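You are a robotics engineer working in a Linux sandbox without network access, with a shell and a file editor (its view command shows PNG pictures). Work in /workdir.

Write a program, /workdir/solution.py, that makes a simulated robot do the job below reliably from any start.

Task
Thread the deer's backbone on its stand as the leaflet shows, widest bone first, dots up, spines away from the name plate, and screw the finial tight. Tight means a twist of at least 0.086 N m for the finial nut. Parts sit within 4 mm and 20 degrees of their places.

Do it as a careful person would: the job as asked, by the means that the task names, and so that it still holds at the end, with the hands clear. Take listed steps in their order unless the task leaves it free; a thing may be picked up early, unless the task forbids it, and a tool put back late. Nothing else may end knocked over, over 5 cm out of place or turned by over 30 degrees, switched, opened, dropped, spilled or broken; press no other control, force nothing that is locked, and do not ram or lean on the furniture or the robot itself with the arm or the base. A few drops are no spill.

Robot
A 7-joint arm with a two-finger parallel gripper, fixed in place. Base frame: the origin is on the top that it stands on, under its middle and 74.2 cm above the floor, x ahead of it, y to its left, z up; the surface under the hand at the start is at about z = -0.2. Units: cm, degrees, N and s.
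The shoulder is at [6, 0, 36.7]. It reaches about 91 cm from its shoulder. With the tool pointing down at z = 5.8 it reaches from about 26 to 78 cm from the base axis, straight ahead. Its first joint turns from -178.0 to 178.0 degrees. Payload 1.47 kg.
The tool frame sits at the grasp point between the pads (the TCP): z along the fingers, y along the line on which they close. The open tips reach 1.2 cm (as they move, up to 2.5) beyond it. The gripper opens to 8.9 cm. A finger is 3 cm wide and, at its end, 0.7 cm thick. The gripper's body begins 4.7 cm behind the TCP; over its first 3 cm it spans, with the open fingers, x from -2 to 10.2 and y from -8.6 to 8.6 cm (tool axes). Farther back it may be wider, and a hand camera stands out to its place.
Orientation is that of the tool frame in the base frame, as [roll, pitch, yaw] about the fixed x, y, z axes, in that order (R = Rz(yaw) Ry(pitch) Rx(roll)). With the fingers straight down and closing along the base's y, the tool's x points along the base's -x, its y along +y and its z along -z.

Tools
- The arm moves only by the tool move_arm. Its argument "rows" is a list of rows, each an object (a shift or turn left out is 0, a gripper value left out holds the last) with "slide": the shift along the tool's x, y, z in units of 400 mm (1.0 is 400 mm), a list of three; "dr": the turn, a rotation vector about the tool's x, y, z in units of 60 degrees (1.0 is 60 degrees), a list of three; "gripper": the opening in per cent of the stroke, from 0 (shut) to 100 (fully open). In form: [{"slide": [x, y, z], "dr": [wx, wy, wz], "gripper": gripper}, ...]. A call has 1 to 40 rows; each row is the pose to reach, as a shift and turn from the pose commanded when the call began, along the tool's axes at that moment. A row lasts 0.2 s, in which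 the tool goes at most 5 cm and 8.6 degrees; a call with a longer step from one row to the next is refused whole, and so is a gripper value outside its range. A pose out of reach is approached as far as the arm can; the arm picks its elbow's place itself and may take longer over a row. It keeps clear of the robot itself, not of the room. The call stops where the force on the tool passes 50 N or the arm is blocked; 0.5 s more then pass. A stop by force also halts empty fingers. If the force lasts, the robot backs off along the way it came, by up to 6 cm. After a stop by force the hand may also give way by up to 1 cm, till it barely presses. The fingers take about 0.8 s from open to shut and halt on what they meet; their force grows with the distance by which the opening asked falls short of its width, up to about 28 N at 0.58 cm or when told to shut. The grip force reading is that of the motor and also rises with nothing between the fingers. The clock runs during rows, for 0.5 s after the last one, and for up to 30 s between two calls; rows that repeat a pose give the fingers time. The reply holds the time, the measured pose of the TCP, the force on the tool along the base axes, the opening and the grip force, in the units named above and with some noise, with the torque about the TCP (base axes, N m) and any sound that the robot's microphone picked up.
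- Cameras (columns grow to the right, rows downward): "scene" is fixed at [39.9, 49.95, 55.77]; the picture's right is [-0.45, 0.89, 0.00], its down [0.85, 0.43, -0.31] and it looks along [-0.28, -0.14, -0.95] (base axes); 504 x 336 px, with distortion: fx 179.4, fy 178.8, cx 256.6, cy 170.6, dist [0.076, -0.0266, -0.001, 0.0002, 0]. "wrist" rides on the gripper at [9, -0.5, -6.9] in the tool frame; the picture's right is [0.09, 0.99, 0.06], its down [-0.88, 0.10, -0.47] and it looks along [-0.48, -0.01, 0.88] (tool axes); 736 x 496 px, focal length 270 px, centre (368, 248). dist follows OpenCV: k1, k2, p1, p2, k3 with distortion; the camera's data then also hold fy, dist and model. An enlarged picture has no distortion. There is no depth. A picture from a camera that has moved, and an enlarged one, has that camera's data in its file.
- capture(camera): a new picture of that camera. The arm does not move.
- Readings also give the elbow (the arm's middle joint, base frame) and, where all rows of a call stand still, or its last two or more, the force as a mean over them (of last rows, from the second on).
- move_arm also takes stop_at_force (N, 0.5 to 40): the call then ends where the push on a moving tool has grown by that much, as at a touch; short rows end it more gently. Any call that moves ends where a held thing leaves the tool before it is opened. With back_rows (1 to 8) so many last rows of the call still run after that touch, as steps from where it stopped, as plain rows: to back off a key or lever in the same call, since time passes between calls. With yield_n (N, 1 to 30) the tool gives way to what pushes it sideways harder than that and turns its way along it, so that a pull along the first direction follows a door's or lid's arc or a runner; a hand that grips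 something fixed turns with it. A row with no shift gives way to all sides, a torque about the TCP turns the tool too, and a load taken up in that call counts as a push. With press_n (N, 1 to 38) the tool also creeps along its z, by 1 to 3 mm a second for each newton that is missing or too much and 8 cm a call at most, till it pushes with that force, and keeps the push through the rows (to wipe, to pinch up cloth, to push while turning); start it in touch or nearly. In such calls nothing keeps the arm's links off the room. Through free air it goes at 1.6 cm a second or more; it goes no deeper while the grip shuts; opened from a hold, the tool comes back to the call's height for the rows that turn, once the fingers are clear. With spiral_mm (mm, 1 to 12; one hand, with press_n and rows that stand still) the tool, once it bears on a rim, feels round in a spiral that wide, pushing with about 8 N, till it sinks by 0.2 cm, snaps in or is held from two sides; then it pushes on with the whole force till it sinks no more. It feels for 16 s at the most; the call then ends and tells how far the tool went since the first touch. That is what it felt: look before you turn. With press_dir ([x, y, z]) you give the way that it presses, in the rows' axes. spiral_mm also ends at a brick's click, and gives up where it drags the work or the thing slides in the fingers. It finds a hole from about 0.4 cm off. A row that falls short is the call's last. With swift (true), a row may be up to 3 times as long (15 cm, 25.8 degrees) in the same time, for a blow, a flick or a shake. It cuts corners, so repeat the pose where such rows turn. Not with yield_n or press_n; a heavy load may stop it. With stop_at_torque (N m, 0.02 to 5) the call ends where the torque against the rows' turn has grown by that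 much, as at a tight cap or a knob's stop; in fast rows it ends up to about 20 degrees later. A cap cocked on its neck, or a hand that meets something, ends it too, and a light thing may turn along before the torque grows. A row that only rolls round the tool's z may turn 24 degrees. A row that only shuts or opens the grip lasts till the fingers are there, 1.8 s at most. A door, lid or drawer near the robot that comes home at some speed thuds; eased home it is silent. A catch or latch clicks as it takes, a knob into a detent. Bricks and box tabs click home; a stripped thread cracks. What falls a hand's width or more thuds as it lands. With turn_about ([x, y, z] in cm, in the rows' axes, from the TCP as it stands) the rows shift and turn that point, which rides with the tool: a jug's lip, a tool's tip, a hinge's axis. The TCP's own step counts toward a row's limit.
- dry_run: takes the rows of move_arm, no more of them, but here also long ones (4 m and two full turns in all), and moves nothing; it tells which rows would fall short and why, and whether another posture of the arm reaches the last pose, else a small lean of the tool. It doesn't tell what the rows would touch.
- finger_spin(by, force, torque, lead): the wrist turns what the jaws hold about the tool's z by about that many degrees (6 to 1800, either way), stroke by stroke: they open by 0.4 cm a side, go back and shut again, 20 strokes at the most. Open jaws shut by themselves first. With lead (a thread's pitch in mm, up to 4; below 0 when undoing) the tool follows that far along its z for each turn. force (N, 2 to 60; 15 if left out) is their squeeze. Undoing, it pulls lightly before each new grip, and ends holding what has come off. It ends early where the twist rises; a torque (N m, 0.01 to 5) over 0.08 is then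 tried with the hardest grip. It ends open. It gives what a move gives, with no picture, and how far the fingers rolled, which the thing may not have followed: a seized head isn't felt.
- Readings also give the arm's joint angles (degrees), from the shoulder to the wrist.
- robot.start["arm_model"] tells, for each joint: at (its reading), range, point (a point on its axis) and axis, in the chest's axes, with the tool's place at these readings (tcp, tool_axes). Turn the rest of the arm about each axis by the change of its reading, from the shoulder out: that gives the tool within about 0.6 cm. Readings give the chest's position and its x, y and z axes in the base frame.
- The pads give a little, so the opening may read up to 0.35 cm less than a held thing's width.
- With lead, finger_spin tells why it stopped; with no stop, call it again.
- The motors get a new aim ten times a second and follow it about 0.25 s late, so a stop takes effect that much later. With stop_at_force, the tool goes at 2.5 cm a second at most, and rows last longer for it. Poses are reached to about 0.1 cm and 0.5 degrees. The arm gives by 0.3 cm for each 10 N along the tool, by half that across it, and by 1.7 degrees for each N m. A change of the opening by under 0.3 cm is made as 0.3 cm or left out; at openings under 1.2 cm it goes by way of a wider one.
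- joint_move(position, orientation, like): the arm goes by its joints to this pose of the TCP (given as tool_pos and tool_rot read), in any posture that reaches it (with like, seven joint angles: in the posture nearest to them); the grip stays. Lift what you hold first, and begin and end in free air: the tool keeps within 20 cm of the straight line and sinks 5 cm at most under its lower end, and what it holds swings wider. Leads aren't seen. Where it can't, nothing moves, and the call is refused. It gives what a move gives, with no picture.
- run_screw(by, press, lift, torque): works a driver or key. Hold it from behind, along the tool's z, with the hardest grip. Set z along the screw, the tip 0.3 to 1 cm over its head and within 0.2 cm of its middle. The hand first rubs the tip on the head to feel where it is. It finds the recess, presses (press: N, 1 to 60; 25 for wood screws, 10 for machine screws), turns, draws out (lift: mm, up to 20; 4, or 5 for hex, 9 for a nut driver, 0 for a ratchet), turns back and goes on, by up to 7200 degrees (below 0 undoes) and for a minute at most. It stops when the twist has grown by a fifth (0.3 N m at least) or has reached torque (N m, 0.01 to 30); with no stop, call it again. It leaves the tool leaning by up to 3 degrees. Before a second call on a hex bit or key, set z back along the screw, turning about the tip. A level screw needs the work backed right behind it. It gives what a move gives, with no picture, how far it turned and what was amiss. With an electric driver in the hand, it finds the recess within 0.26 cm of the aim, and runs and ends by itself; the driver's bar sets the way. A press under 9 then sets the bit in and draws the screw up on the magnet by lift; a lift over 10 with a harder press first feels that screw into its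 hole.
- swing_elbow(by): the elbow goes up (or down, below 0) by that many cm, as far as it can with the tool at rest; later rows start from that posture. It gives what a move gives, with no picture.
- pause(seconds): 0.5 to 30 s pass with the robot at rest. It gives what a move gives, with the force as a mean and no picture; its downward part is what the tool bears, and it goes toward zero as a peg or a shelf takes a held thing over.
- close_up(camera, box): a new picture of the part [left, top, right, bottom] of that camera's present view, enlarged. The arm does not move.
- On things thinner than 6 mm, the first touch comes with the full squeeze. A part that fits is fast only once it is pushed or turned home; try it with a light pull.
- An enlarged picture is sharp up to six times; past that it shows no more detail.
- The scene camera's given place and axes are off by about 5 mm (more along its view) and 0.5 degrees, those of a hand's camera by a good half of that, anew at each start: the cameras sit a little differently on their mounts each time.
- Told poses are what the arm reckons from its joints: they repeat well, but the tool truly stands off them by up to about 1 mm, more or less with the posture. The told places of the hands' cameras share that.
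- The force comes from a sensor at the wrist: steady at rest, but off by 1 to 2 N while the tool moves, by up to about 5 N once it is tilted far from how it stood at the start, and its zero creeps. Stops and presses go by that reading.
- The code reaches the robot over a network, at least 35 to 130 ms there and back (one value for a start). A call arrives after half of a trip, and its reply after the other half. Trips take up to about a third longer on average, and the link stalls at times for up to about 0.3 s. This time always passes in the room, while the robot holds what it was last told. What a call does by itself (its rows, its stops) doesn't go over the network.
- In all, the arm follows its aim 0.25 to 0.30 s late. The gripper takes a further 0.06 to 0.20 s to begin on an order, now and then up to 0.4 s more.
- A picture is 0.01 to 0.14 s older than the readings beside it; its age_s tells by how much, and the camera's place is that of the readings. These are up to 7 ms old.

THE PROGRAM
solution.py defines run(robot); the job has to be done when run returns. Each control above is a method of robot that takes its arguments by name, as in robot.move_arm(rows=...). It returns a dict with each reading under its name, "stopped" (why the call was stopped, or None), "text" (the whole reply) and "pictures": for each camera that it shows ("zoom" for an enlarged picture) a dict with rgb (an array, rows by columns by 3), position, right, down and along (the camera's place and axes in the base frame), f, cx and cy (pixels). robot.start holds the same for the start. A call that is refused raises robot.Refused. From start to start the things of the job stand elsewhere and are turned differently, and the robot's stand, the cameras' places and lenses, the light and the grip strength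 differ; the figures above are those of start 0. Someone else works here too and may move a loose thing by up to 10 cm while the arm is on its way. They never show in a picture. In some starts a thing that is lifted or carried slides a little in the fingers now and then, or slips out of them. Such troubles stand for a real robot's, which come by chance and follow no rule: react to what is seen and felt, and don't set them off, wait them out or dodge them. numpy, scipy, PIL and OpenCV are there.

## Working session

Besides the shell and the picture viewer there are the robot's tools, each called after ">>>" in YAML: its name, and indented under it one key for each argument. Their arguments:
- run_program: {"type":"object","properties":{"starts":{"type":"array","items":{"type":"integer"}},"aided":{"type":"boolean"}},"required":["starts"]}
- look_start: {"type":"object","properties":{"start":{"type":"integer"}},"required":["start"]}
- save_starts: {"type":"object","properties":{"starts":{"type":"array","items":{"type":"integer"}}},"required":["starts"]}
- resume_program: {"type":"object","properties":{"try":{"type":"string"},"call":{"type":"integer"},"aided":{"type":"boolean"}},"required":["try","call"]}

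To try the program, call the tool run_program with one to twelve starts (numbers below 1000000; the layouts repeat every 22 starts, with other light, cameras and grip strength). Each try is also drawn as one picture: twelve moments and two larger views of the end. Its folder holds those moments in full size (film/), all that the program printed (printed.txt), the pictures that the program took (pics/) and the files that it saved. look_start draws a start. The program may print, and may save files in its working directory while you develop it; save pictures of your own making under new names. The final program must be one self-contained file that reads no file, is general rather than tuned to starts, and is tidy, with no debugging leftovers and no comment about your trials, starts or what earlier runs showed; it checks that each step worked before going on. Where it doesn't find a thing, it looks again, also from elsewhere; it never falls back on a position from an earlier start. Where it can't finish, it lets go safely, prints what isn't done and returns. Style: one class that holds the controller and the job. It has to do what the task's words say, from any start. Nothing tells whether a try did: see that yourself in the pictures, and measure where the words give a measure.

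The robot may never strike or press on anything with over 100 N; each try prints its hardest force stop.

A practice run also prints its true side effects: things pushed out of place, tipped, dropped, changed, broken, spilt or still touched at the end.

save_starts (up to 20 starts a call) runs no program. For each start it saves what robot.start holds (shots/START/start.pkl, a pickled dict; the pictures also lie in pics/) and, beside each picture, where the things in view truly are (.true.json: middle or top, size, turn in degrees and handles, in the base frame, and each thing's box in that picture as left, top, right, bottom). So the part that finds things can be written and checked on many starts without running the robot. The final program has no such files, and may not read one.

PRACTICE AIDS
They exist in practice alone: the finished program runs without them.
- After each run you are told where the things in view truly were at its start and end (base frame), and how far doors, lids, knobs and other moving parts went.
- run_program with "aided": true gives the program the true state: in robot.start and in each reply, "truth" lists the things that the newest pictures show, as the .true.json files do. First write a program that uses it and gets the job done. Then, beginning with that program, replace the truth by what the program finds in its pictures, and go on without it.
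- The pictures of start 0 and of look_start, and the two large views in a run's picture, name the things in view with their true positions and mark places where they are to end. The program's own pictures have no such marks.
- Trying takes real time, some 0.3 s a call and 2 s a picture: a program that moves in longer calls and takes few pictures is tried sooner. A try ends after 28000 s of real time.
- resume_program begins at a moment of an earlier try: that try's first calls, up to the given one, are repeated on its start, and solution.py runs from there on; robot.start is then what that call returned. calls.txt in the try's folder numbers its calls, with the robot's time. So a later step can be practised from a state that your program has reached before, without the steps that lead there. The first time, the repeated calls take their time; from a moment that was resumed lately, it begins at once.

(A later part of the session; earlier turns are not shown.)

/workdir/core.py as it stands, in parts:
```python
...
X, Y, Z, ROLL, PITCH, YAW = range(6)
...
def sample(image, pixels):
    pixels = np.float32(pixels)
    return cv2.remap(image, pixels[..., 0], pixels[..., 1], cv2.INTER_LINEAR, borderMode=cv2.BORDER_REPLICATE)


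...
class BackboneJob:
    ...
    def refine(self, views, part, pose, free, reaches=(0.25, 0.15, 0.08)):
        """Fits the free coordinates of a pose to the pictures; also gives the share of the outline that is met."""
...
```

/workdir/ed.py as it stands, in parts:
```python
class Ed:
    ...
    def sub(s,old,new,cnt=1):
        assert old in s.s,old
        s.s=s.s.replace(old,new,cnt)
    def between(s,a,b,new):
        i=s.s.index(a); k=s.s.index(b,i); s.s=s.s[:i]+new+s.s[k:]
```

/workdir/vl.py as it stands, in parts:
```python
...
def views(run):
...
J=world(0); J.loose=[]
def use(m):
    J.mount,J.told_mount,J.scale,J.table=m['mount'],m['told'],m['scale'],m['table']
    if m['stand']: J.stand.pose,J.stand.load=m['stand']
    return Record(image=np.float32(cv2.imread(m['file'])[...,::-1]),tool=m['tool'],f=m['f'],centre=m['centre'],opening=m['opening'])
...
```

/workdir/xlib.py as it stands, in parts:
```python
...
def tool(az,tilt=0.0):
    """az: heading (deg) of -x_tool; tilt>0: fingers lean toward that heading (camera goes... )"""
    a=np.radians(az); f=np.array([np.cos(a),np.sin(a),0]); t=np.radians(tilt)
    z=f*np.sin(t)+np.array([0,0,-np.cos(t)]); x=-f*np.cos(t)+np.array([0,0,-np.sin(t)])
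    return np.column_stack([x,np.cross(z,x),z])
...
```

```bash
cd /workdir && sed -n 420,780p core.py
```

```text
                       if all(each is not None for each in via)]
        best, most = None, min(0.5, wanted - 0.5)
        for route in routes:
            gap = self.route_clearance(route)
            if gap > most:
                best, most = route, gap
            if gap >= wanted:
                break
        return best is not None and all(self.swing(each) for each in best)

    def swing(self, angles):
        """Turns the joints evenly to these angles, in parts that keep the tool near a straight line."""
        pose, halfway = self.forward(angles)[0], (self.angles + angles) / 2
        middle = self.forward(halfway)[0][:3, 3]
        if norm(middle - (pose + self.tool)[:3, 3] / 2) > 14 or middle[2] < min(pose[2, 3], self.tool[2, 3]) - 3:
            return self.swing(halfway) and self.swing(angles)
        orientation = Rotation.from_matrix(pose[:3, :3]).as_euler("xyz", degrees=True)
        try:
            reply = self.robot.joint_move(position=pose[:3, 3].tolist(), orientation=orientation.tolist(),
                                          like=angles.tolist())
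        except self.robot.Refused:
            return False
        return self.arrive(reply, pose)

    def visit(self, goal, gap=2.5):
        """Travels to a pose for looking, if it is within reach and well clear of everything."""
        angles = self.posture(goal)
        return angles is not None and self.clearance(angles, self.opening) > gap and self.travel(goal, angles)

    # ------------------------------------------------------------ pictures

    @staticmethod
    def camera_pose(picture):
        pose = frame(picture["position"])
        pose[:3, :3] = np.column_stack([picture["right"], picture["down"], picture["along"]])
        return pose

    def view_of(self, picture):
        return Record(image=np.float32(picture["rgb"]), tool=self.camera_pose(picture) @ inv(self.told_mount),
                      f=picture["f"], centre=np.array([picture["cx"], picture["cy"]]) - 0.5, opening=self.opening)

    def wide_view(self):
        self.lens = self.view_of(self.robot.capture(camera="wrist")["pictures"]["wrist"])
        return self.lens

    def close_view(self, point, radius):
        """An enlarged picture of what lies within the radius of the point, or None if that is out of view."""
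        local = apply(inv(self.tool @ self.mount), point)
        size = np.array(self.lens.image.shape[1::-1])
        middle = self.lens.centre + self.lens.f * local[:2] / local[2]
        if local[2] < 2 or (middle < 0).any() or (middle > size).any():
            return None
        half = size * np.clip(self.lens.f * radius * norm(local) / local[2] ** 2 / size[1], 1 / 12, 0.49)
        middle = np.clip(middle, half, size - half)
        reply = self.robot.close_up(camera="wrist", box=np.r_[middle - half, middle + half].tolist())
        return self.view_of(reply["pictures"]["zoom"])

    def eye(self, view):
        return (view.tool @ self.mount)[:3, 3]

    def project(self, view, points):
        local = apply(inv(view.tool @ self.mount), points)
        return view.centre + view.f * local[..., :2] / np.maximum(local[..., 2:], 0.1)

    def pixels_per_cm(self, view, point):
        return view.f / apply(inv(view.tool @ self.mount), point)[2]

    def unproject(self, view, pixel, height):
        ray = (view.tool @ self.mount)[:3, :3] @ np.r_[(pixel - view.centre) / view.f, 1]
        return self.eye(view) + ray * (height - self.eye(view)[2]) / ray[2]

    def visible(self, view, points, margin=0.1):
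        """Which points are in the picture and not behind the gripper."""
        pixels = self.project(view, points)
        shown = ((pixels > 2) & (pixels < np.array(view.image.shape[1::-1]) - 3)).all(axis=-1)
        eye = self.mount[:3, 3]
        rays = apply(inv(view.tool), points[shown]) - eye + 1e-9
        pad = view.opening / 2
        tip = np.sqrt(5.5 ** 2 - (pad - 0.9) ** 2) - 3
        boxes = [((-1.5, pad, -2), (1.5, pad + 0.7, tip)), ((-1.5, pad, -3), (1.5, pad + 1.5, tip - 1.2)),
                 ((-1.6, min(pad, 1.5), -6), (1.6, pad + 4.5, tip - 3.8)), ((-2.6, 0, -15), (2.6, 5.5, -4.4))]
        free = np.ones(len(rays), bool)
        for (low, high), mirror in product(boxes, ((1, 1, 1), (1, -1, 1))):
            a, b = (np.subtract(low, margin) * mirror - eye) / rays, (np.add(high, margin) * mirror - eye) / rays
            enter, leave = np.minimum(a, b).max(axis=1), np.maximum(a, b).min(axis=1)
            free &= (enter > leave) | (enter > 1) | (leave < 0)
        shown[shown] = free
        return shown

    # ------------------------------------------------------------ fitting shapes to pictures

    def trace(self, view, part, pose, sharp):
        """A thing's visible outline at this pose: its rows, their pixels and their normals in the picture."""
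        outline = outline_of(part, apply(inv(pose), self.eye(view)) / self.scale, sharp)
        outline = outline[self.visible(view, apply(pose, outline[:, :3] * self.scale))]
        pixels = self.project(view, apply(pose, outline[:, :3] * self.scale))
        ahead = self.project(view, apply(pose, (outline[:, :3] + 0.01 * outline[:, 3:6]) * self.scale)) - pixels
        return outline, pixels, ahead[:, ::-1] * (-1, 1) / (norm(ahead, axis=1)[:, None] + 1e-9)

    def match(self, view, guesses, anchor, reach, density):
        """Slides each (thing, pose) level within the reach of the anchor point; gives the best score, thing and pose."""
        bins = 16
        shrink = min(1.0, density / self.pixels_per_cm(view, anchor))
        span = int(reach * self.pixels_per_cm(view, anchor) * shrink) + 1
        small = cv2.resize(view.image, None, fx=shrink, fy=shrink, interpolation=cv2.INTER_AREA)
        maps = np.pad(edge_maps(small, bins), ((0, 0), (span, span + 1), (span, span + 1)))
        windows = np.lib.stride_tricks.sliding_window_view(maps, (2 * span + 1,) * 2, axis=(1, 2))
        best = (0, *guesses[0])
        for part, pose in guesses:
            outline, pixels, normals = self.trace(view, part, pose, False)
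            if len(outline) < 20:
                continue
            direction = np.round((heading_of(normals.T) + 180 * (outline[:, 6] < 0)) * bins / 360).astype(int) % bins
            column, row = np.round((pixels + 0.5) * shrink - 0.5).astype(int).T
            scores = windows[direction + bins * (outline[:, 6] == 0), row, column].sum(axis=0) / (len(outline) + 5)
            if scores.max() > best[0]:
                shift = (np.array(np.unravel_index(scores.argmax(), scores.shape))[::-1] - span) / shrink
                found = self.unproject(view, self.project(view, anchor) + shift, anchor[2])
                best = (scores.max(), part, frame(found - anchor) @ pose)
        return best

    def find_edges(self, view, part, pose, reach):
        """For the points of a thing's outline, the clearest edge in the picture within the reach."""
        outline, pixels, normals = self.trace(view, part, pose, True)
        if not len(outline):
            return Record(view=view, points=outline[:, :3], pixels=pixels, normals=normals, sought=0)
        density = self.pixels_per_cm(view, apply(pose, outline[:, :3].mean(axis=0) * self.scale))
        steps = np.linspace(-1, 1, 25) * max(3, reach * density)
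        smooth = TRANS(view.image, max(0.8, steps[-1] / 14))
        slope = np.gradient(sample(smooth, pixels[:, None] + steps[:, None] * normals[:, None]), axis=1)
        size = norm(slope, axis=2) * (slope.sum(axis=2) * outline[:, 6:] <= 0)
        before, here, after = size[:, :-2], size[:, 1:-1], size[:, 2:]
        merit = here * (here >= before) * (here >= after) * np.exp(-0.7 * (steps[1:-1] / steps[-1]) ** 2)
        best = np.arange(len(merit)), merit.argmax(axis=1)
        between = (after - before)[best] / np.maximum(2 * (2 * here - before - after)[best], 1e-6)
        pixels = pixels + normals * (steps[1:-1][best[1]] + np.clip(between, -0.5, 0.5) * steps[13])[:, None]
        clear = merit[best] > 0.04
        return Record(view=view, points=outline[clear, :3], pixels=pixels[clear], normals=normals[clear] / density,
                      sought=len(outline))

    def misfit(self, edges, pose):
        """How many cm each found edge lies off the outline at this pose."""
        return np.concatenate([((self.project(each.view, apply(pose, each.points * self.scale)) - each.pixels)
                                * each.normals).sum(axis=1) for each in edges])

    def refine(self, views, part, pose, free, reaches=(0.25, 0.15, 0.08)):
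        """Fits the free coordinates of a pose to the pictures; also gives the share of the outline that is met."""
        def moved(values):
            change = np.zeros(6)
            change[list(free)] = values
            return pose @ frame(change[:3], 20 * change[3:])

        for reach in reaches:
            edges = [self.find_edges(view, part, pose, reach) for view in views]
            pose = moved(least_squares(lambda values: np.r_[self.misfit(edges, moved(values)), 0.02 * values],
                                       np.zeros(len(free)), loss="cauchy", f_scale=reach / 5, max_nfev=25).x)
        edges = [self.find_edges(view, part, pose, 1.5 * reaches[-1]) for view in views]
        met = (abs(self.misfit(edges, pose)) < reaches[-1] / 2.5).sum()
        return pose, met / max(30, sum(each.sought for each in edges))

    # ------------------------------------------------------------ finding things

    def top_of(self, part):
        return apply(part.pose, (0, 0, HEIGHT[part.kind] * self.scale))

    def inspect(self, kind, point, reach=1.5):
        """Looks closely for a thing of this kind in the direction of the point; gives it, or None."""
        view = self.close_view(point, RADIUS[kind] + reach + 0.5)
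        if view is None:
            return None
        guesses = []
        feet = (PEG_SEAT, 0) if kind == "disc" else (0,)
        yaws = {"bone": range(0, 360, 8), "stand": range(0, 180, 4)}.get(kind, (0,))
        ranks = (0, 2, 4, 5) if kind == "bone" else (0,)
        for foot, rank, yaw in product(feet, ranks, yaws):
            anchor = self.unproject(view, self.project(view, point), self.table + (foot + HEIGHT[kind]) * self.scale)
            part = Record(kind=kind, rank=rank, load=self.stand.load if self.stand else 0)
            guesses.append((part, frame((*anchor[:2], self.table + foot * self.scale), (0, 0, yaw))))
        _, part, pose = self.match(view, guesses, anchor, reach, {"bone": 7, "stand": 4}.get(kind, 12))
        if kind == "stand":
            part.pose, part.quality = self.refine([view], part, pose, (X, Y, Z, YAW), (0.6, 0.4, 0.25))
        else:
            part.pose, part.quality = self.refine([view], part, pose, (X, Y, Z, YAW)[:3 + (kind == "bone")])
        if part.quality < 0.6 or abs(part.pose[2, 3] - pose[2, 3]) > 0.14 * (self.eye(view)[2] - self.table):
            return None
        if kind == "bone":
            widths = [(Record(kind=kind, rank=rank), part.pose) for rank in range(BONES)]
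            part.rank = self.match(view, widths, self.top_of(part), 0.05, 10)[1].rank
        part.on_peg = pose[2, 3] > self.table + 1
        if part.on_peg:
            turns = [(Record(kind="board"), part.pose @ frame(turn=(0, 0, yaw))) for yaw in range(0, 180, 2)]
            part.pose[:3, :3] = self.match(view, turns, self.top_of(part), 0.3, 12)[2][:3, :3]
        part.apparent_foot = part.pose[2, 3]
        top = self.top_of(part)
        part.pose = frame(self.unproject(view, self.project(view, top), top[2] + (pose - part.pose)[2, 3]) - top) @ part.pose
        part.view = view
        return part

    def spot(self):
        """Maps the table from where the camera is; gives (kind, point) for all that looks like a thing of the kit."""
        view = self.wide_view()
        logs = np.log(cv2.GaussianBlur(view.image, (0, 0), 0.8) + 4)
        red, yellow, light = logs[..., 0] - logs[..., 1], logs[..., 0] - logs[..., 2], logs.mean(axis=2)
        lit = light > np.percentile(light, 25)
        plain = lit & (red < np.percentile(red[lit], 5) + 0.08)
        golden = yellow > 0.68
        mat = (red < np.median(red[plain]) + 0.14) & (yellow < np.median(yellow[plain]) + 0.4)
        near = cv2.GaussianBlur(np.float32(mat), (0, 0), 20) + 1e-3
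        level = (cv2.GaussianBlur(light * mat, (0, 0), 20) + 1e-3 * np.median(light[plain])) / near
        pale = ~mat & ~golden & (light > level - 0.05)
        printed = cv2.blur(np.float32(abs(light - cv2.medianBlur(light, 5)) > 0.03), (25, 25)) > 0.04
        masks = np.float32(np.dstack([mat, golden, pale, pale & printed]))

        def on_ground(height):
            points = np.dstack([GROUND, np.full(GROUND.shape[:2], height)])
            shown = self.visible(view, points, 0.5)
            return shown, *np.moveaxis(sample(masks, self.project(view, points)) * shown[..., None], 2, 0)

        shown, mat, _, _, paper = on_ground(self.table)
        self.mat |= cv2.morphologyEx(np.uint8(mat > 0.5), cv2.MORPH_OPEN, np.ones((7, 7))) > 0
        self.paper |= paper > 0.5
        below = shown & (norm(GROUND - self.eye(view)[:2], axis=2) < 1.2 * self.eye(view)[2])
        self.bare[below] = mat[below] > 0.5
        self.find_leaflet()
        height = self.table + 1.8
        shown, mat, golden, pale, _ = on_ground(height)
        dark = shown - mat - golden - pale

        def amid_mat(inner, outer, share):
            return np.minimum(1, ring_mean(mat, inner, outer) / share)

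        scores = {"bone": ring_mean(pale, 0, 1.3) * (1 - ring_mean(pale, 3.5, 5)) * amid_mat(3.5, 6, 0.4),
                  "stand": ring_mean(shown - mat, 0, 4.5) * amid_mat(8.5, 11, 0.55) * (1 - ring_mean(golden, 3, 5)),
                  "disc": ring_mean(dark, 0.7, 1.3) * (1 - ring_mean(dark, 2.2, 3)) * amid_mat(3, 6, 0.25),
                  "nut": ring_mean(golden, 0, 0.9) * (1 - 2 * ring_mean(golden, 2.2, 3.5)) * amid_mat(2.2, 3.5, 0.5)}
        most = {"bone": BONES + 2, "stand": 2, "disc": BONES + 2, "nut": 3}
        return [(kind, np.r_[place, height]) for kind, score in scores.items()
                for place in peaks(np.float32(score), 0.6 if kind == "stand" else 0.4, max(3, RADIUS[kind]), most[kind])]

    def find_leaflet(self):
        """Finds the middle of the leaflet's lower edge: print behind it, bare mat before it and beside it."""
        mat, paper = (np.float32(mask[::4, ::4]) for mask in (self.mat, self.paper & ~self.mat))
        offsets = np.stack(np.meshgrid(np.arange(-30, 31), np.arange(-30, 31)), axis=-1) * 4 * CELL
        best = 1.1
        for yaw in range(0, 360, 3):
            along, behind = abs(offsets @ toward(yaw)), offsets @ toward(yaw + 90)
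            sheet, before, beside = (np.float32(zone) / zone.sum() for zone in (
                (along < 20) & (behind > 0) & (behind < 8), (along < 20) & (behind < 0) & (behind > -3),
                (along > 22) & (along < 27) & (behind > 0) & (behind < 6)))
            score = cv2.filter2D(paper, -1, sheet) + cv2.filter2D(mat, -1, 0.7 * before + 0.5 * beside - sheet)
            if score.max() > best:
                best = score.max()
                place = GROUND[::4, ::4][np.unravel_index(score.argmax(), score.shape)]
                self.leaflet = frame((*place, self.table), (0, 0, yaw))

    def take_stock(self):
        """Adds the things that can be seen from here and are not yet known."""
        for kind, point in self.spot():
            known = self.loose + [self.stand] * bool(self.stand)
            if any(norm(each.pose[:2, 3] - point[:2]) < 2.6 for each in known) or kind == "stand" and self.stand:
                continue
            if norm(point[:2] - self.eye(self.lens)[:2]) > 1.1 * self.eye(self.lens)[2]:
                continue
            part = self.inspect(kind, point)
            if part is None or any(apart(each.pose, part.pose) < 2 for each in known):
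                continue
            if kind == "bone" and not self.calibrated:
                drop = self.eye(part.view)[2] - self.top_of(part)[2]
                self.scale *= drop / (drop + part.pose[2, 3] - part.apparent_foot)
            if kind == "stand":
                self.stand = part
            else:
                self.loose.append(part)

    def survey(self, satisfied, near):
        """Looks down from one place over the table after another till satisfied; tells whether it is."""
        posts = [(SHOULDER + reach * toward(heading), heading + swivel, lean)
                 for heading in range(-105, 106, 15)
                 for reach, swivel, lean in ((33, 70, 20), (33, -70, 20), (42, 0, 20), (56, 0, 30))]
        wanted = 1 / (1 + (norm(GROUND[::8, ::8] - near, axis=2) / 40) ** 2)
        wanted *= norm(GROUND[::8, ::8] - SHOULDER, axis=2) < 90
        for _ in range(14):
            if satisfied():
                break
            table = cv2.convexHull(np.float32(GROUND[self.mat]))
            inside = np.array([[cv2.pointPolygonTest(table, tuple(place), True) > -4 for place in row]
                               for row in GROUND[::8, ::8]])

            def covered(post):
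                offsets = GROUND[::8, ::8] - post[0]
                return (norm(offsets, axis=2) < 40) & (abs(offsets @ toward(post[1]) - post[2] + 15) < 24)

            posts.sort(key=lambda post: -(wanted * inside)[covered(post)].sum())
            for index, (place, heading, lean) in enumerate(posts):
                if cv2.pointPolygonTest(table, tuple(place), True) > 14 and self.visit(hand_frame((*place, 35), heading, lean)):
                    wanted[covered(posts.pop(index))] *= 0.15
                    self.take_stock()
                    break
        return satisfied()

    def parts(self, kind, rank=0):
        return [part for part in self.loose if (part.kind, part.rank) == (kind, rank)]

    def all_found(self):
        return bool(self.stand and self.parts("nut") and len(self.parts("disc")) >= BONES - 1
                    and all(self.parts("bone", rank) for rank in range(BONES)))

    def looking_pose(self, point, heading, lean, distance, off_axis=20):
        """A tool pose from which the camera sees the point so many degrees off the fingers' direction."""
        sight = self.mount[:3, 3] + distance * np.array([-toward(off_axis)[1], 0, toward(off_axis)[0]])
        return hand_frame(point, heading, lean) @ frame(-sight)

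    def calibrate(self):
        """Finds the camera's true mount, the kit's scale and the table's height from views round a bone."""
        def awkwardness(part):
            return abs(norm(part.pose[:2, 3] - SHOULDER) - 45) + 2 * max(0, 20 - apart(part.pose, self.stand.pose))

        for bone in sorted((part for part in self.loose if part.kind == "bone"), key=awkwardness):
            out = heading_of(bone.pose[:2, 3] - SHOULDER)
            sightings = []
            for swivel, lean, distance, off_axis in ((0, 25, 30, 25), (130, 0, 17, 30), (70, 25, 16, 5), (10, -10, 17, 25),
                                                     (-20, 30, 16, 30), (-75, 0, 24, 10), (-130, 15, 16, 30)):
                if self.visit(self.looking_pose(self.top_of(bone), out + swivel, lean, distance, off_axis)):
                    self.read(self.robot.pause(seconds=0.5))
                    sightings.append(self.inspect("bone", self.top_of(bone)))
            sightings = [each for each in sightings if each]
            if len(sightings) >= 5 and self.adjust(sightings):
                return
        raise RuntimeError("the hand camera could not be calibrated")

    def adjust(self, sightings):
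        """Fits mount, scale and one bone pose to all sightings of a bone; keeps them if they agree."""
        before = self.mount, self.scale
        bone = sightings[-1]

        def adopt(values):
            self.mount = self.told_mount @ frame(values[:3], values[3:6])
            self.scale = before[1] * (1 + values[6] / 10)
            return bone.pose @ frame(values[7:10], (0, 0, values[10]))

        def misfit(values):
            return np.r_[self.misfit(edges, adopt(values)), 0.01 * values]

        edges = [self.find_edges(each.view, each, each.pose, 0.15) for each in sightings]
        values = least_squares(misfit, np.zeros(11), loss="soft_l1", f_scale=0.05).x
        for reach in (0.12, 0.06):
            pose = adopt(values)
            edges = [self.find_edges(each.view, each, pose, reach) for each in sightings]
            values = least_squares(misfit, values, loss="cauchy", f_scale=reach / 4).x
        pose = adopt(values)
        if any((abs(self.misfit([each], pose)) < 0.04).sum() < 0.6 * each.sought for each in edges):
            self.mount, self.scale = before
            return False
        rise, self.table, self.calibrated = pose[2, 3] - self.table, pose[2, 3], True
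        for part in self.loose + [self.stand]:
            pose = self.match(part.view, [(part, raised(part.pose, rise))], self.top_of(part), 1.5, 8)[2]
            part.pose = self.refine([part.view], part, pose, (X, Y))[0]
        return True

    # ------------------------------------------------------------ the stand
```

```bash
cd /workdir && sed -n 780,1113p core.py
```

```text
    def on_rod(self, height):
        """The pose of a part whose underside is on the rod at this nominal height."""
        return raised(self.stand.pose, height * self.scale)

    def sees_name_plate(self):
        """Whether the side that is taken for the stand's front bears the brass plate."""
        def face(columns):
            return apply(self.stand.pose, np.array([[(x, -5, z) for x in columns] for z in (0.6, 0.8, 1.2, 1.4)]) * self.scale)

        seen = self.inspect("stand", self.top_of(self.stand))
        if seen is None:
            return False
        self.adopt_stand(seen.pose)
        logs = np.log(cv2.GaussianBlur(seen.view.image, (0, 0), 1) + 6)
        plate, rim = (np.median(sample(logs[..., 0] - logs[..., 2], self.project(seen.view, face(columns))))
                      for columns in (np.linspace(-3.8, 3.8, 30), (-5.8, -5.4, -5, 5, 5.4, 5.8)))
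        return plate - rim > 0.25

    def adopt_stand(self, pose):
        """Takes over a pose of the stand's symmetric base, keeping its front where it was."""
        flipped = pose[:3, 1] @ self.stand.pose[:3, 1] < 0
        self.stand.pose = pose @ frame(turn=(0, 0, 180 * flipped))

    def find_front(self):
        """Turns the stand's frame so that its y points away from the name plate."""
        if self.stand.pose[:2, 1] @ (self.stand.pose[:2, 3] - SHOULDER) < 0:
            self.stand.pose = self.stand.pose @ frame(turn=(0, 0, 180))
        for (swivel, lean, distance), _ in product(((0, 0, 37), (40, -10, 40), (-40, -10, 40), (0, 5, 48)), range(2)):
            heading = heading_of(-self.stand.pose[:2, 1]) + swivel
            if self.visit(self.looking_pose(self.top_of(self.stand), heading, lean, distance, 32)) and self.sees_name_plate():
                return
            self.stand.pose = self.stand.pose @ frame(turn=(0, 0, 180))
        raise RuntimeError("the name plate was not found")

    def rod_view_pose(self, side, ahead=5.0):
        """A tool pose over the stand from which the rod's tip shows beside whatever is held."""
        above = self.on_rod(ROD_TIP)[:3, 3] + (0, 0, 7.5)
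        return hand_frame(above, heading_of(-self.stand.pose[:2, 1])) @ frame((-ahead, side, 0))

    def locate_rod(self):
        """Measures the stand's turn from its base, and the rod's tip from two sides; tells whether it could."""
        tip = Record(kind="tip", load=self.stand.load)
        views, poses = [], []
        for side, ahead in ((4.5, 5), (-4.5, 5), (-6.5, 7), (6.5, 7)):
            goal = self.rod_view_pose(side, ahead)
            if not (self.glide(goal) if views else self.travel(goal)):
                return False
            if not views:
                seen = self.inspect("stand", self.top_of(self.stand))
                if seen is None:
                    return False
                self.adopt_stand(raised(seen.pose, (self.stand.pose - seen.pose)[2, 3]))
            anchor = self.on_rod(ROD_TIP - 0.7)[:3, 3]
            views.append(self.close_view(anchor, 2))
            poses.append(self.match(views[-1], [(tip, self.stand.pose)], anchor, 0.45, 40)[2])
            for view, pose in zip(views[:-1], poses):
                if apart(pose, poses[-1]) < 0.2:
                    pose, quality = self.refine([view, views[-1]], tip, (pose + poses[-1]) / 2, (X, Y, Z), (0.1, 0.06, 0.04))
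                    if quality > 0.5 and abs(pose[2, 3] - self.table) < 0.4:
                        self.stand.pose = pose
                        return True
        return False

    # ------------------------------------------------------------ picking up

    def grips_on(self, part, leans):
        """The ways to take a part, each with the tool's place in the part's frame; the plainest comes first."""
        scale, grips = self.scale, []

        def offer(place, width, spare, cost=0):
            grips.append(Record(place=place, width=width, opening=min(width + spare, STROKE), cost=cost + lean / 12))

        def centred(y, heading, floor, rise):
            return corner_frame((0, y, floor), heading, lean, np.mean(finger_span(lean, rise - floor)))

        for lean in leans:
            if part.kind == "bone":
                heights = np.linspace(0.6, 1.8, 9)
                arch, end = np.where(heights < 1.4, 3.05, 2.75) * scale, spine_end(part.rank) * scale
                back, front = finger_span(lean, heights * scale - 0.3)
                offer(corner_frame((0, 0, 0.3), -90, lean, max(arch + front)), 0.39 * scale, 1.8)
                offer(corner_frame((0, 0, 0.3), 90, lean, -max(arch - back)), 0.39 * scale, 4, 0.5)
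                for heading in (-90, 90):
                    offer(centred(2.215 * scale + 0.4 * (lean < 15), heading, 0.6, 1.3), 2.86 * scale, 1, 0.5)
                for heading in (52, 70, 90, 110, 128, -52, -70, -90, -110, -128) * (lean > 15):
                    offer(centred(0, heading, 1.33 * scale, 1.75 * scale), 3.3 * scale, 0.8, 3)
                for heading in (0, 180):
                    offer(centred((end - 1.65 * scale) / 2, heading, 0.2, 1.2), end + 1.65 * scale, 1.2, 1)
            elif part.kind == "nut":
                for heading in range(0, 360, 15):
                    offer(centred(0, heading, 0.2 if lean else 0.35, 0.9), 2.5 * scale, 1.4)
            else:
                floor = -0.3 - 0.01 * lean if part.on_peg else 0.04
                for heading in np.arange(22.5, 360, 45):
                    offer(centred(0, heading, floor, 0.25), 3 * scale, 0.9)
        return grips

    def reachable(self, part, choices):
        """Those (part's pose, grip) pairs that the arm can reach from above, the easiest first."""
        ways = []
        for pose, grip in choices:
            if ways and grip.cost > min(way.cost for way in ways) + 1:
                continue
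            goal = pose @ grip.place
            low = self.posture(goal)
            high = None if low is None else self.posture_like(raised(goal, 5), low)
            if high is not None:
                gap = min(self.clearance(angles, grip.opening, part) for angles in (low, high))
                strain = abs(high - self.angles).max() / 200 + max(0, abs(low[6]) - 150) / 15 + max(0, 45 - low[3]) / 15
                if gap > 0.6:
                    ways.append(Record(pose=pose, grip=grip, above=high, cost=grip.cost + strain + 2 * max(0, 2.5 - gap)))
        return sorted(ways, key=lambda way: way.cost)

    def approach(self, ways):
        """Travels to just above the first of the ways that there is a route to; gives that way, or None."""
        for way in islice(ways, 4):
            if not self.held:
                self.grip(way.grip.opening)
            if self.travel(raised(way.pose @ way.grip.place, 5), way.above):
                return way
        return None

    def pick(self, part, ways):
        """Takes the part in one of these ways after a last look; gives the grip if the part is held."""
        way = self.approach(ways)
        if way is None:
            return None
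        self.loose = [each for each in self.loose if each is not part]
        self.read(self.robot.pause(seconds=0.5))
        seen = self.inspect(part.kind, self.top_of(part))
        if seen is None:
            return None
        symmetry = {"bone": 360, "disc": 45 if seen.on_peg else 1, "nut": 1}[part.kind]
        turns = round(turn_of(inv(seen.pose) @ part.pose)[2] / symmetry)
        seen.pose = seen.pose @ frame(turn=(0, 0, turns * symmetry))
        change = inv(part.pose) @ seen.pose
        if seen.rank == part.rank and norm(turn_of(change)) < 10 and norm(change[:3, 3]) < 1 and self.lift(seen, way.grip):
            return way.grip
        self.loose.append(seen)
        return None

    def closings(self, part, grip):
        """The openings to try in turn. Felt crumples, and clamps its peg, unless it is only just pinched."""
        if part.kind != "disc":
            return [0]
        firm = grip.width * np.cos(np.radians(22.5)) - FELT_SQUEEZE
        return firm + FELT_SQUEEZE * np.array((0, -1) if part.on_peg else (2.5, 1.2, 0, -1))

    def lift(self, part, grip):
        """Grips the part from just above it and raises it; tells whether it came along."""
        goal = part.pose @ grip.place
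        for closing in self.closings(part, grip):
            if not (self.glide(raised(goal, 2.5)) and self.glide(goal, 0.4, stop_at_force=5)):
                if self.tool[2, 3] > goal[2, 3] + 0.2:
                    break
            self.grip(closing)
            if -0.6 < self.opening - grip.width < 0.3:
                part.in_hand = inv(self.tool) @ part.pose
                self.held = part
                self.glide(raised(goal, 1.4), 0.25)
                self.glide(raised(goal, 5), 1.2)
                if self.measure_held():
                    return True
            self.grip(grip.opening)
        self.glide(raised(goal, 5))
        return False

    def set_down(self, grip):
        """Puts the held part on a bare patch of mat, turned so that it is easy to take for threading."""
        part = self.held
        room = cv2.distanceTransform(np.uint8(self.bare), cv2.DIST_L2, 5) * CELL
        detour = abs(norm(GROUND - SHOULDER, axis=2) - 48) / 6 + norm(GROUND - self.tool[:2, 3], axis=2) / 25
        plain = self.grips_on(part, (0,))[0]
        for place in peaks(np.float32(20 + np.minimum(room, 10) - detour) * (room > RADIUS[part.kind] + 1.5), 0, 6, 6):
            poses = [frame((*place, self.table), (0, 0, yaw)) for yaw in range(0, 360, 20)]
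            ways = self.reachable(part, product(poses, [grip]))
            way = self.approach(way for way in ways if self.reachable(part, [(way.pose, plain)]))
            if way:
                goal = way.pose @ grip.place
                self.glide(raised(goal, 2))
                self.glide(goal, 0.25, stop_at_force=3)
                self.grip(grip.opening)
                self.held, part.pose = None, way.pose
                self.loose.append(part)
                self.glide(raised(goal, 5))
            if way or not self.measure_held():
                return
        raise RuntimeError("there is no room to change the grip")

    def measure_held(self):
        """Measures how the part sits in the fingers; tells whether it is still there."""
        part = self.held
        if self.opening > 0.05:
            view = self.close_view(apply(self.tool @ part.in_hand, (0, 0, HEIGHT[part.kind] / 2)), 3.2)
            pose = view.tool @ part.in_hand
            pose = self.match(view, [(part, pose)], apply(pose, (0, 0, HEIGHT[part.kind])), 1.0, 12)[2]
            free = {"bone": (X, Y, Z, ROLL, PITCH, YAW), "disc": (X, Y, Z, ROLL, PITCH), "nut": (X, Y, Z)}[part.kind]
            pose, quality = self.refine([view], part, pose, free, (0.25, 0.15, 0.08, 0.05))
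            if quality > 0.4:
                part.in_hand = inv(view.tool) @ pose
                return True
        self.held = None
        return False

    def fetch(self, kind, rank):
        """Gets a part of this kind into the hand in a grip fit for threading, by way of another grip if need be."""
        for attempt in range(10):
            if not self.parts(kind, rank):
                self.grip(STROKE)
                if not self.survey(lambda: bool(self.parts(kind, rank)), self.tool[:2, 3]):
                    raise RuntimeError("it was not found")
            part = min(self.parts(kind, rank), key=lambda each: abs(norm(each.pose[:2, 3] - SHOULDER) - 48))
            fit = {"bone": self.grips_on(part, (0,))[:1], "nut": self.grips_on(part, (0,)), "disc": self.grips_on(part, LEANS)}
            ways = self.reachable(part, product([part.pose], fit[kind]))
            if ways and (attempt % 4 < 3 or kind == "disc"):
                if self.pick(part, ways[attempt // 3 % len(ways):]):
                    return
            else:
                grip = self.pick(part, self.reachable(part, product([part.pose], self.grips_on(part, LEANS)[1:])))
                if grip:
                    self.set_down(grip)
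        raise RuntimeError("it could not be picked up")

    # ------------------------------------------------------------ threading

    def threading_pose(self, height):
        """The tool pose that puts the held part's underside on the rod at this nominal height."""
        pose = self.on_rod(height)
        if self.held.kind != "bone":
            pose = pose @ frame(turn=(0, 0, 180 - heading_of(inv(self.held.in_hand)[:2, 1])))
        return pose @ inv(self.held.in_hand)

    def lowest_height(self, seat):
        """How far down the held part can be led before the rod meets the hand, or the fingers the stack."""
        lengths = np.arange(0, ROD_TIP, 0.1)
        rod = apply(self.held.in_hand, np.outer(lengths, (0, 0, self.scale)))
        x, back = rod[:, 0], -rod[:, 2]
        body = (back > 3.9) & (x < 2.65 + 0.125 * (back - 4.5))
        bracket = back > 10.7 - 0.65 * (x - 3.4)
        camera = norm((rod - apply(self.mount, (0, 0, -1.2)))[:, ::2], axis=1) < 2.5
        room = lengths[np.argmax(body | bracket | camera)]
        tips = apply(inv(self.held.in_hand), [(side * FINGER_HALF_WIDTH, 0, FINGER_TIP) for side in (1, -1)])
        return max(ROD_TIP - room, seat + 0.15 + max(0, 0.1 - tips[:, 2].min() / self.scale))

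    def line_up(self):
        """Brings the held part just over the rod's tip; tells whether it is there."""
        if not (self.locate_rod() and self.measure_held()):
            return False
        self.glide(self.threading_pose(ROD_TIP + 3))
        for _ in range(3):
            before = self.held.in_hand
            self.glide(self.threading_pose(ROD_TIP + 0.5))
            if not self.measure_held():
                return False
            if norm((self.held.in_hand - before)[:3, 3]) < 0.1:
                break
        return self.glide(self.threading_pose(ROD_TIP + 0.3))

    def thread(self, seat):
        """Leads the held part down the rod and lets it go; tells whether it went on."""
        if not self.line_up():
            return False
        lowest = self.lowest_height(seat)
        went_on = (self.glide(self.threading_pose(ROD_SHOULDER - 0.6), 0.12, stop_at_force=4)
                   and self.glide(self.threading_pose(lowest), 0.4, stop_at_force=5))
        if went_on:
            self.grip(self.opening + 1.4)
            self.held = None
        self.glide(raised(self.tool, self.on_rod(ROD_TIP)[2, 3] + 5.5 - self.tool[2, 3]), 1.5)
        return went_on

    def is_seated(self, kind, rank, seat):
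        """Looks whether such a part lies on the rod at the seat's height."""
        part = Record(kind=kind, rank=rank, pose=self.on_rod(seat))
        for side in (4.5, -4.5):
            self.glide(self.rod_view_pose(side))
            view = self.close_view(self.top_of(part), 4)
            pose = self.match(view, [(part, part.pose)], self.top_of(part), 0.4, 14)[2]
            pose, quality = self.refine([view], part, pose, (X, Y, Z, YAW)[:3 + (kind == "bone")], (0.12, 0.08))
            if quality > 0.5 and abs((pose - part.pose)[2, 3]) < 0.6:
                return True
        return False

    def add(self, kind, rank):
        """Puts the next bone or disc on the stack."""
        seat = COLLAR_TOP + self.stand.load
        for _ in range(4):
            if not self.held:
                self.fetch(kind, rank)
            if self.thread(seat):
                self.is_seated(kind, rank, seat)
                self.stand.load += HEIGHT[kind]
                return
        raise RuntimeError("it would not go on the rod")

    def screw_finial(self):
        self.fetch("nut", 0)
        self.line_up()
        self.glide(self.threading_pose(ROD_SHOULDER), 0.06, stop_at_force=3)
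        for _ in range(5):
            reply = self.read(self.robot.finger_spin(by=1800, force=15, torque=0.11, lead=THREAD_LEAD_MM))
            if reply["stopped"]:
                break
        self.glide(raised(self.tool, 6))

    # ------------------------------------------------------------ the job

    def prepare(self):
        self.glide(raised(self.tool, max(0, 35 - self.tool[2, 3])))
        self.take_stock()
        self.survey(self.all_found, self.stand.pose[:2, 3] if self.stand else self.tool[:2, 3])
        if not self.stand:
            raise RuntimeError("the stand was not found")
        self.calibrate()
        self.find_front()

    def run(self):
        steps = [("finding the kit", self.prepare, ())]
        for rank in range(BONES):
            steps += [(f"felt disc {rank}", self.add, ("disc", 0))] * (rank > 0)
            steps += [(f"bone {rank + 1}", self.add, ("bone", rank))]
        steps += [("the finial", self.screw_finial, ())]
        for index, (name, step, arguments) in enumerate(steps):
            try:
                step(*arguments)
            except (RuntimeError, self.robot.Refused) as trouble:
                print(f"Stopped at {name}: {trouble}. Not done: {', '.join(each[0] for each in steps[index:])}.")
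                return
        print("The backbone is threaded and the finial is tight.")


def run(robot):
    BackboneJob(robot).run()
```

```bash
cd /workdir && cat dev.py build.sh ed.py tr.sh vl.py t2.py exp_head.py; ls runs keep
```

```text
# ================= development wrapper =================
import time, pickle, traceback, os
np.set_printoptions(precision=2, suppress=True, linewidth=200)
def P(T): return f"{T[:3,3]} yaw {heading_of(T[:2,0]):.1f} tilt {tilt_of(T):.1f}"
class Spy:
    def __init__(s, r): s.r=r; s.start=r.start; s.Refused=r.Refused; s.n=0; s.pic=0; s.truth=r.start.get('truth'); s.clock=0; s.f=open('trace.txt','w')
    def log(s,*a): print(*a,file=s.f); s.f.flush()
    def __getattr__(s, name):
        def call(**kw):
            try: r=getattr(s.r,name)(**kw)
            except s.Refused as e: s.log('   REFUSED',name,{k:v for k,v in kw.items() if k!='rows'},e); raise
            s.n+=1; s.truth=r.get('truth',s.truth); s.clock=r.get('clock',s.clock)
            if r.get('pictures'): s.pic+=1
            if name not in('capture','close_up'):
                known=('clock','tool_pos','tool_rot','contact_force','torque','grip_width','grip_force','joint angles','elbow','joints allow','chest')
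                extra=[l for l in r['text'].split('\n') if not l.startswith(known)]
                s.log(f"   #{s.n} t{r.get('clock')} {name}",len(kw.get('rows',[])) or '',{k:v for k,v in kw.items() if k not in('rows','position','orientation','like')} or '',r.get('tool_pos'),'F',r.get('contact_force'),'Tz',r.get('torque',[0]*3)[2],'w',r.get('grip_width'),r.get('grip_force'),*(['q',np.round(r['joint angles']).astype(int)] if name=='joint_move' else []),'STOP '+str(r['stopped']) if r.get('stopped') else '',extra or '')
            return r
        return call
class Dev(BackboneJob):
    k=0
    def log(s,*a): s.robot.log(*a)
    def view_of(s,p):
        v=super().view_of(p); v.n=s.robot.n; v.pic=s.robot.pic
        with open('views.pkl','ab') as f: pickle.dump(dict(n=v.n,pic=v.pic,tool=v.tool,f=v.f,centre=v.centre,opening=v.opening,mount=s.mount,told=s.told_mount,scale=s.scale,table=s.table,stand=s.stand and (s.stand.pose,s.stand.load),held=s.held and (s.held.kind,s.held.rank,s.held.in_hand)),f)
        return v
    def refine(s,views,part,pose,free,*a,**k):
        out,q=super().refine(views,part,pose,free,*a,**k)
        s.log(f'  refine {part.kind} pic{[v.pic for v in views]} q{q:.2f}',P(out),'d',(out-pose)[:3,3])
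        if DRAW:
          for v in views:
            im=np.clip(v.image[...,::-1]*1.2,0,255).astype(np.uint8).copy()
            for p in s.trace(v,part,out,False)[1]: cv2.circle(im,tuple(int(a) for a in np.round(p*8)),10,(255,0,255),-1,cv2.LINE_AA,3)
            cv2.putText(im,f'q{q:.2f}',(600,30),0,1,(0,255,255),2); cv2.imwrite(f'o{v.pic:03d}_{part.kind}.jpg',im)
        return out,q
    def match(s,view,guesses,anchor,*a):
        r=super().match(view,guesses,anchor,*a); s.log(f'  match {r[1].kind} pic{view.pic} score {r[0]:.2f}',r[2][:3,3]); return r
    def spot(s):
        r=super().spot(); s.log('spot pic',s.lens.pic,[(k,p[:2].round().tolist()) for k,p in r],'leaflet',s.leaflet is not None and P(s.leaflet))
        cv2.imwrite('map.png',np.uint8(np.dstack([s.paper,s.mat,s.paper&~s.mat]))[::-1]*255); return r
    def adjust(s,x):
        r=super().adjust(x); e=inv(s.told_mount)@s.mount; s.log('adjust',r,len(x),'mount',e[:3,3],turn_of(e),'scale %.4f table %.3f'%(s.scale,s.table))
        for p in s.loose+[s.stand]: s.log('    ',p.kind,p.rank,P(p.pose))
        return r
    def measure_held(s,*a):
        r=super().measure_held(*a); s.log('held',r,s.held and (s.held.in_hand[:3,3].round(3).tolist(),'axis',np.degrees(s.held.in_hand[:2,2]))); return r
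def wrap(name):
    def f(s,*a,**k):
        d=lambda x:(f'{x.kind}{getattr(x,"rank","")} '+(P(x.pose) if hasattr(x,'pose') else '') if isinstance(x,Record) and hasattr(x,'kind') else f'[{len(x)}]' if isinstance(x,list) else P(x) if isinstance(x,np.ndarray) and x.shape==(4,4) else '' if callable(x) or isinstance(x,Record) else str(x))
        if name not in QUIET: s.log('>',name,*map(d,a))
        t=time.time(); r=getattr(BackboneJob,name)(s,*a,**k); s.log('<',name,d(r),'(%.1fs)'%(time.time()-t)); return r
    setattr(Dev,name,f)
QUIET='inspect reachable lowest_height sees_name_plate is_seated locate_rod'.split()
for n in QUIET+'survey calibrate find_front pick fetch thread add screw_finial set_down lift find_stand rest recover'.split():
    if hasattr(BackboneJob,n): wrap(n)
DRAW=True
RESUME=None
def stepwrap(name):
    inner=getattr(Dev,name)
    def f(s,*a):
        s.k+=1
        if RESUME and s.k<RESUME[1]: return
        if RESUME and s.k==RESUME[1]: s.__dict__.update(pickle.load(open(f'/workdir/runs/{RESUME[0]}/state{s.k}.pkl','rb')))
        st={k:v for k,v in s.__dict__.items() if k!='robot'}
        if s.k>1:
            for p in s.loose+[s.stand]: p.view=None
            st['lens']=Record(**{**s.lens.__dict__,'image':np.zeros(s.lens.image.shape[:2]+(0,))})
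            pickle.dump(st,open(f'state{s.k}.pkl','wb')); s.log(f'=== STEP {s.k} after call {s.robot.n}')
        return inner(s,*a)
    setattr(Dev,name,f)
for n in 'prepare add screw_finial'.split(): stepwrap(n)
def run(robot):
    t=time.time(); spy=Spy(robot)
    try: Dev(spy).run()
    except Exception: print(traceback.format_exc()[-900:])
    print('real %.0f s'%(time.time()-t))
#!/bin/bash
# build.sh [run step]
cd /workdir; cat core.py dev.py > solution.py
[ -n "$1" ] && echo "RESUME=('$1',$2)" >> solution.py && grep "=== STEP $2 " runs/$1/trace.txt
python3 -c "import solution"
class Ed:
    def __init__(s,f='core.py'): s.f=f; s.s=open(f).read()
    def __enter__(s): return s
    def __exit__(s,t,*a):
        if t is None: open(s.f,'w').write(s.s)
    def sub(s,old,new,cnt=1):
        assert old in s.s,old
        s.s=s.s.replace(old,new,cnt)
    def between(s,a,b,new):
        i=s.s.index(a); k=s.s.index(b,i); s.s=s.s[:i]+new+s.s[k:]
#!/bin/bash
# tr.sh run step [laststep] : condensed trace
r=$(ls -d /workdir/runs/$1_*); e=${3:-$2}
sed -n "/=== STEP $2 /,/=== STEP $((e+1)) /p" $r/trace.txt | grep -v -e "^  match" -e "refine stand" -e "reachable" | sed -e "s/\['mean force.*//" -e "s/'stop_at_force'/sf/" -e "s/move_arm/mv/" -e "s/; the commanded pose.*//" -e 's/ tilt 0.0//' | cut -c1-170
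from offline import *
import glob,os
np.set_printoptions(precision=2,suppress=True,linewidth=200)
def views(run):
    d=(glob.glob(f'keep/{run}_*')+glob.glob(f'runs/{run}_*'))[0]; out={}
    files={int(os.path.basename(f).split('_')[0]):f for f in sorted(glob.glob(d+'/pics/*.png')) if 'scene' not in f}
    order=[files[k] for k in sorted(files) if k>0]
    with open(d+'/views.pkl','rb') as f:
        while True:
            try: m=pickle.load(f)
            except EOFError: break
            m['file']=order[m['pic']-1] if m['pic']<=len(order) else None; out[m['pic']]=m
    return out
J=world(0); J.loose=[]
def use(m):
    J.mount,J.told_mount,J.scale,J.table=m['mount'],m['told'],m['scale'],m['table']
    if m['stand']: J.stand.pose,J.stand.load=m['stand']
    return Record(image=np.float32(cv2.imread(m['file'])[...,::-1]),tool=m['tool'],f=m['f'],centre=m['centre'],opening=m['opening'])
def overlay(v,part,pose,text='',sharp=False):
    im=np.uint8(255*(v.image[...,::-1]/255)**0.7).copy()
    for p in J.trace(v,part,pose,sharp)[1]: cv2.circle(im,tuple(int(a) for a in np.round(p*8)),10,(255,0,255),-1,cv2.LINE_AA,3)
    cv2.putText(im,text,(10,30),0,.9,(0,255,255),2); return im
def sheet(ims,cols,w,name='v/a.png'):
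    ims=[cv2.resize(i,(w,w*496//736),interpolation=cv2.INTER_AREA) for i in ims]
    while len(ims)%cols: ims.append(ims[0]*0)
    cv2.imwrite(name,np.vstack([np.hstack(ims[i:i+cols]) for i in range(0,len(ims),cols)]))
from vl import *
V=views('013'); print(V[45]['file'],V[45]['n'],len(V))
G=lambda im,s: cv2.GaussianBlur(im,(0,0),s)
for name,T in (('sqrt(blur)',lambda im,s:np.sqrt(G(im,s)+4)),('plain',lambda im,s:G(im,s)/12),('lin',lambda im,s:G((im/255)**2.2*200,s))):
    core.TRANS=T; print(name)
    for first,pics in ((45,(45,49,50,51,52)),(65,(65,69,70,71,72))):
        kind,rank,ih=V[first]['held']; part=Record(kind=kind,rank=rank)
        for p in pics:
            v=use(V[p]); o=[]
            for free in ((X,Y),(X,Y,Z,ROLL,PITCH)):
                pose,q=J.refine([v],part,v.tool@ih,free,(0.15,0.08,0.05)); h=inv(v.tool)@pose; o+=[(h-ih)[:3,3],np.degrees(h[:2,2]),'q%.2f'%q]
            print('  ',p,*o)
def load(robot,run,k):
    j=Dev(Spy(robot)); j.__dict__.update(pickle.load(open(f'/workdir/runs/{run}/state{k}.pkl','rb'))); return j
NP=[0]
def snap(j,tag,point,r=2.6):
    v=j.close_view(point,r); im=np.uint8(255*(v.image[...,::-1]/255.)**0.55).copy(); cv2.putText(im,tag,(10,70),0,1,(0,255,255),2); cv2.imwrite(f'e{NP[0]:02d}.jpg',im); NP[0]+=1
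keep:
005_start23
006_start23
013_start14
core_v1.py
he23.pkl

runs:
004_start1
005_start23
006_start23
007_start14
008_start14
009_start14
010_start14
011_start14
012_start14
013_start14
```

```bash
cd /workdir && cat > /tmp/e.py <<'EOF'
from ed import Ed
with Ed() as e:
    e.between('        smooth = TRANS(', '        size = norm(slope, axis=2) * (slope', '''        smooth = cv2.GaussianBlur((view.image / 255) ** 2.2, (0, 0), max(0.8, steps[-1] / 14))
        light = sample(smooth, pixels[:, None] + steps[:, None] * normals[:, None])
        slope = np.gradient(light, axis=1)
''')
    e.sub('''np.exp(-0.7 * (steps[1:-1] / steps[-1]) ** 2)
''', '''np.exp(-0.7 * (steps[1:-1] / steps[-1]) ** 2)
        merit /= (light[:, 1:-1].mean(axis=2) + 0.001) ** 0.77
''')
    e.sub("np.maximum(2 * (2 * here - before - after)[best], 1e-6)", "np.maximum(2 * (2 * here - before - after)[best], 1e-9)")
    e.sub("clear = merit[best] > 0.04", "clear = merit[best] > 0.011")
EOF
PYTHONPATH=. python3 /tmp/e.py && cat > t2.py <<'EOF'
from vl import *
V=views('013'); print(V[45]['file'],V[45]['n'],len(V))
for first,pics in ((45,(45,49,50,51,52)),(65,(65,69,70,71,72))):
    kind,rank,ih=V[first]['held']; part=Record(kind=kind,rank=rank)
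    print(ih[:3,3])
    for p in pics:
        v=use(V[p]); o=[]
        for free in ((X,Y),(X,Y,Z,ROLL,PITCH)):
            pose,q=J.refine([v],part,v.tool@ih,free,(0.15,0.08,0.05)); h=inv(v.tool)@pose; o+=[(h-ih)[:3,3],np.degrees(h[:2,2]),'q%.2f'%q]
        print('  ',p,*o)
EOF
python3 t2.py; cat offline.py
```

```text
keep/013_start14/pics/101_zoom.png 86 122
[-0.01  0.02  2.2 ]
   45 [-0.04  0.04  0.  ] [-0.1 -0. ] q0.95 [-0.    0.04 -0.04] [-0.26  0.15] q0.95
   49 [-0.08  0.04  0.  ] [-0.1 -0. ] q0.90 [-0.09  0.04  0.01] [ 0.17 -0.08] q0.89
   50 [-0.08  0.04  0.  ] [-0.1 -0. ] q1.00 [-0.08  0.04 -0.  ] [ 0.03 -0.06] q1.00
   51 [-0.08  0.04  0.  ] [-0.1 -0. ] q0.97 [-0.08  0.04  0.  ] [-0.14  0.05] q0.95
   52 [-0.08  0.04  0.  ] [-0.1 -0. ] q1.00 [-0.1   0.04  0.02] [0.01 0.12] q1.00
[-0.02  0.02  2.19]
   65 [-0.05  0.04 -0.  ] [-0.  -0.1] q0.95 [-0.04  0.04 -0.01] [-0.2  -0.04] q0.95
   69 [-0.11  0.05 -0.  ] [ 0.  -0.1] q0.92 [-0.15  0.04  0.04] [ 0.28 -0.33] q0.92
   70 [-0.11  0.05 -0.  ] [ 0.  -0.1] q0.97 [-0.15  0.04  0.03] [ 0.18 -0.3 ] q0.95
   71 [-0.11  0.05 -0.  ] [ 0.  -0.1] q0.98 [-0.14  0.04  0.03] [ 0.13 -0.37] q1.00
   72 [-0.11  0.04 -0.  ] [-0.  -0.1] q0.87 [-0.18  0.04  0.06] [ 0.31 -0.48] q0.92
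import pickle, numpy as np, importlib, core
from core import *
np.set_printoptions(precision=1,suppress=True,linewidth=200)
L=pickle.load(open('layouts.pkl','rb'))
NAMES='red orange yellow green blue purple'.split()
class Fake:
    class Refused(Exception): pass
    def __init__(s,k): s.start=pickle.load(open(f'shots/{k}/start.pkl','rb'))
    def capture(s,camera): return s.start
def world(k):
    j=BackboneJob(Fake(k)); v=L[k]; v=list(v.values()) if isinstance(v,dict) else v
    st=[t for t in v if 'stand' in t['name']][0]; j.table=st['foot_top_z'][0]; j.scale=st['size'][2]/18
    j.stand=Record(kind='stand',rank=0,load=0,pose=frame((*st['centre'][:2],j.table),(0,0,st['yaw'])))
    for t in v:
        n=t['name']; c=np.array(t['centre'][:2])
        if 'leaflet' in n: j.leaf=t; j.leaflet=frame((*(c-toward(t['yaw']+90)*t['size'][1]/2),j.table),(0,0,t['yaw']))
        if 'board' in n: j.board=t
        if 'vertebra' in n:
            r=NAMES.index(n.split('-')[0]); p=Record(kind='bone',rank=r,pose=frame((*(c-toward(t['yaw']+90)*(1.4-.05*r)*j.scale),j.table),(0,0,t['yaw'])))
        elif 'felt' in n: p=Record(kind='disc',rank=0,pose=frame((*c,j.table+1.7*j.scale),(0,0,t['yaw'])))
        elif 'nut' in n: p=Record(kind='nut',rank=0,pose=frame((*c,j.table)))
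        else: continue
        if not any(apart(p.pose,q.pose)<2 for q in j.loose): j.loose.append(p)
    return j
if __name__=='__main__':
    for k in range(22):
        j=world(k); o=j.stand.pose[:2,3]-SHOULDER
        j.held=Record(kind='bone',rank=0,in_hand=inv(hand_frame((0,3.05*j.scale+1.5,2.8),-90)))
        qs=[j.posture(p) for p in (j.rod_view_pose(4.5),j.rod_view_pose(-4.5),j.threading_pose(18.5),j.threading_pose(4))]
        print(k,'r %.0f swivel %.0f'%(norm(o),(heading_of(-j.stand.pose[:2,1])-heading_of(o)+180)%360-180),*[None if q is None else (q[[1,2,6]].round().astype(int).tolist(),round(j.clearance(q,1,j.stand))) for q in qs])
    print(j.arm.limits)
```

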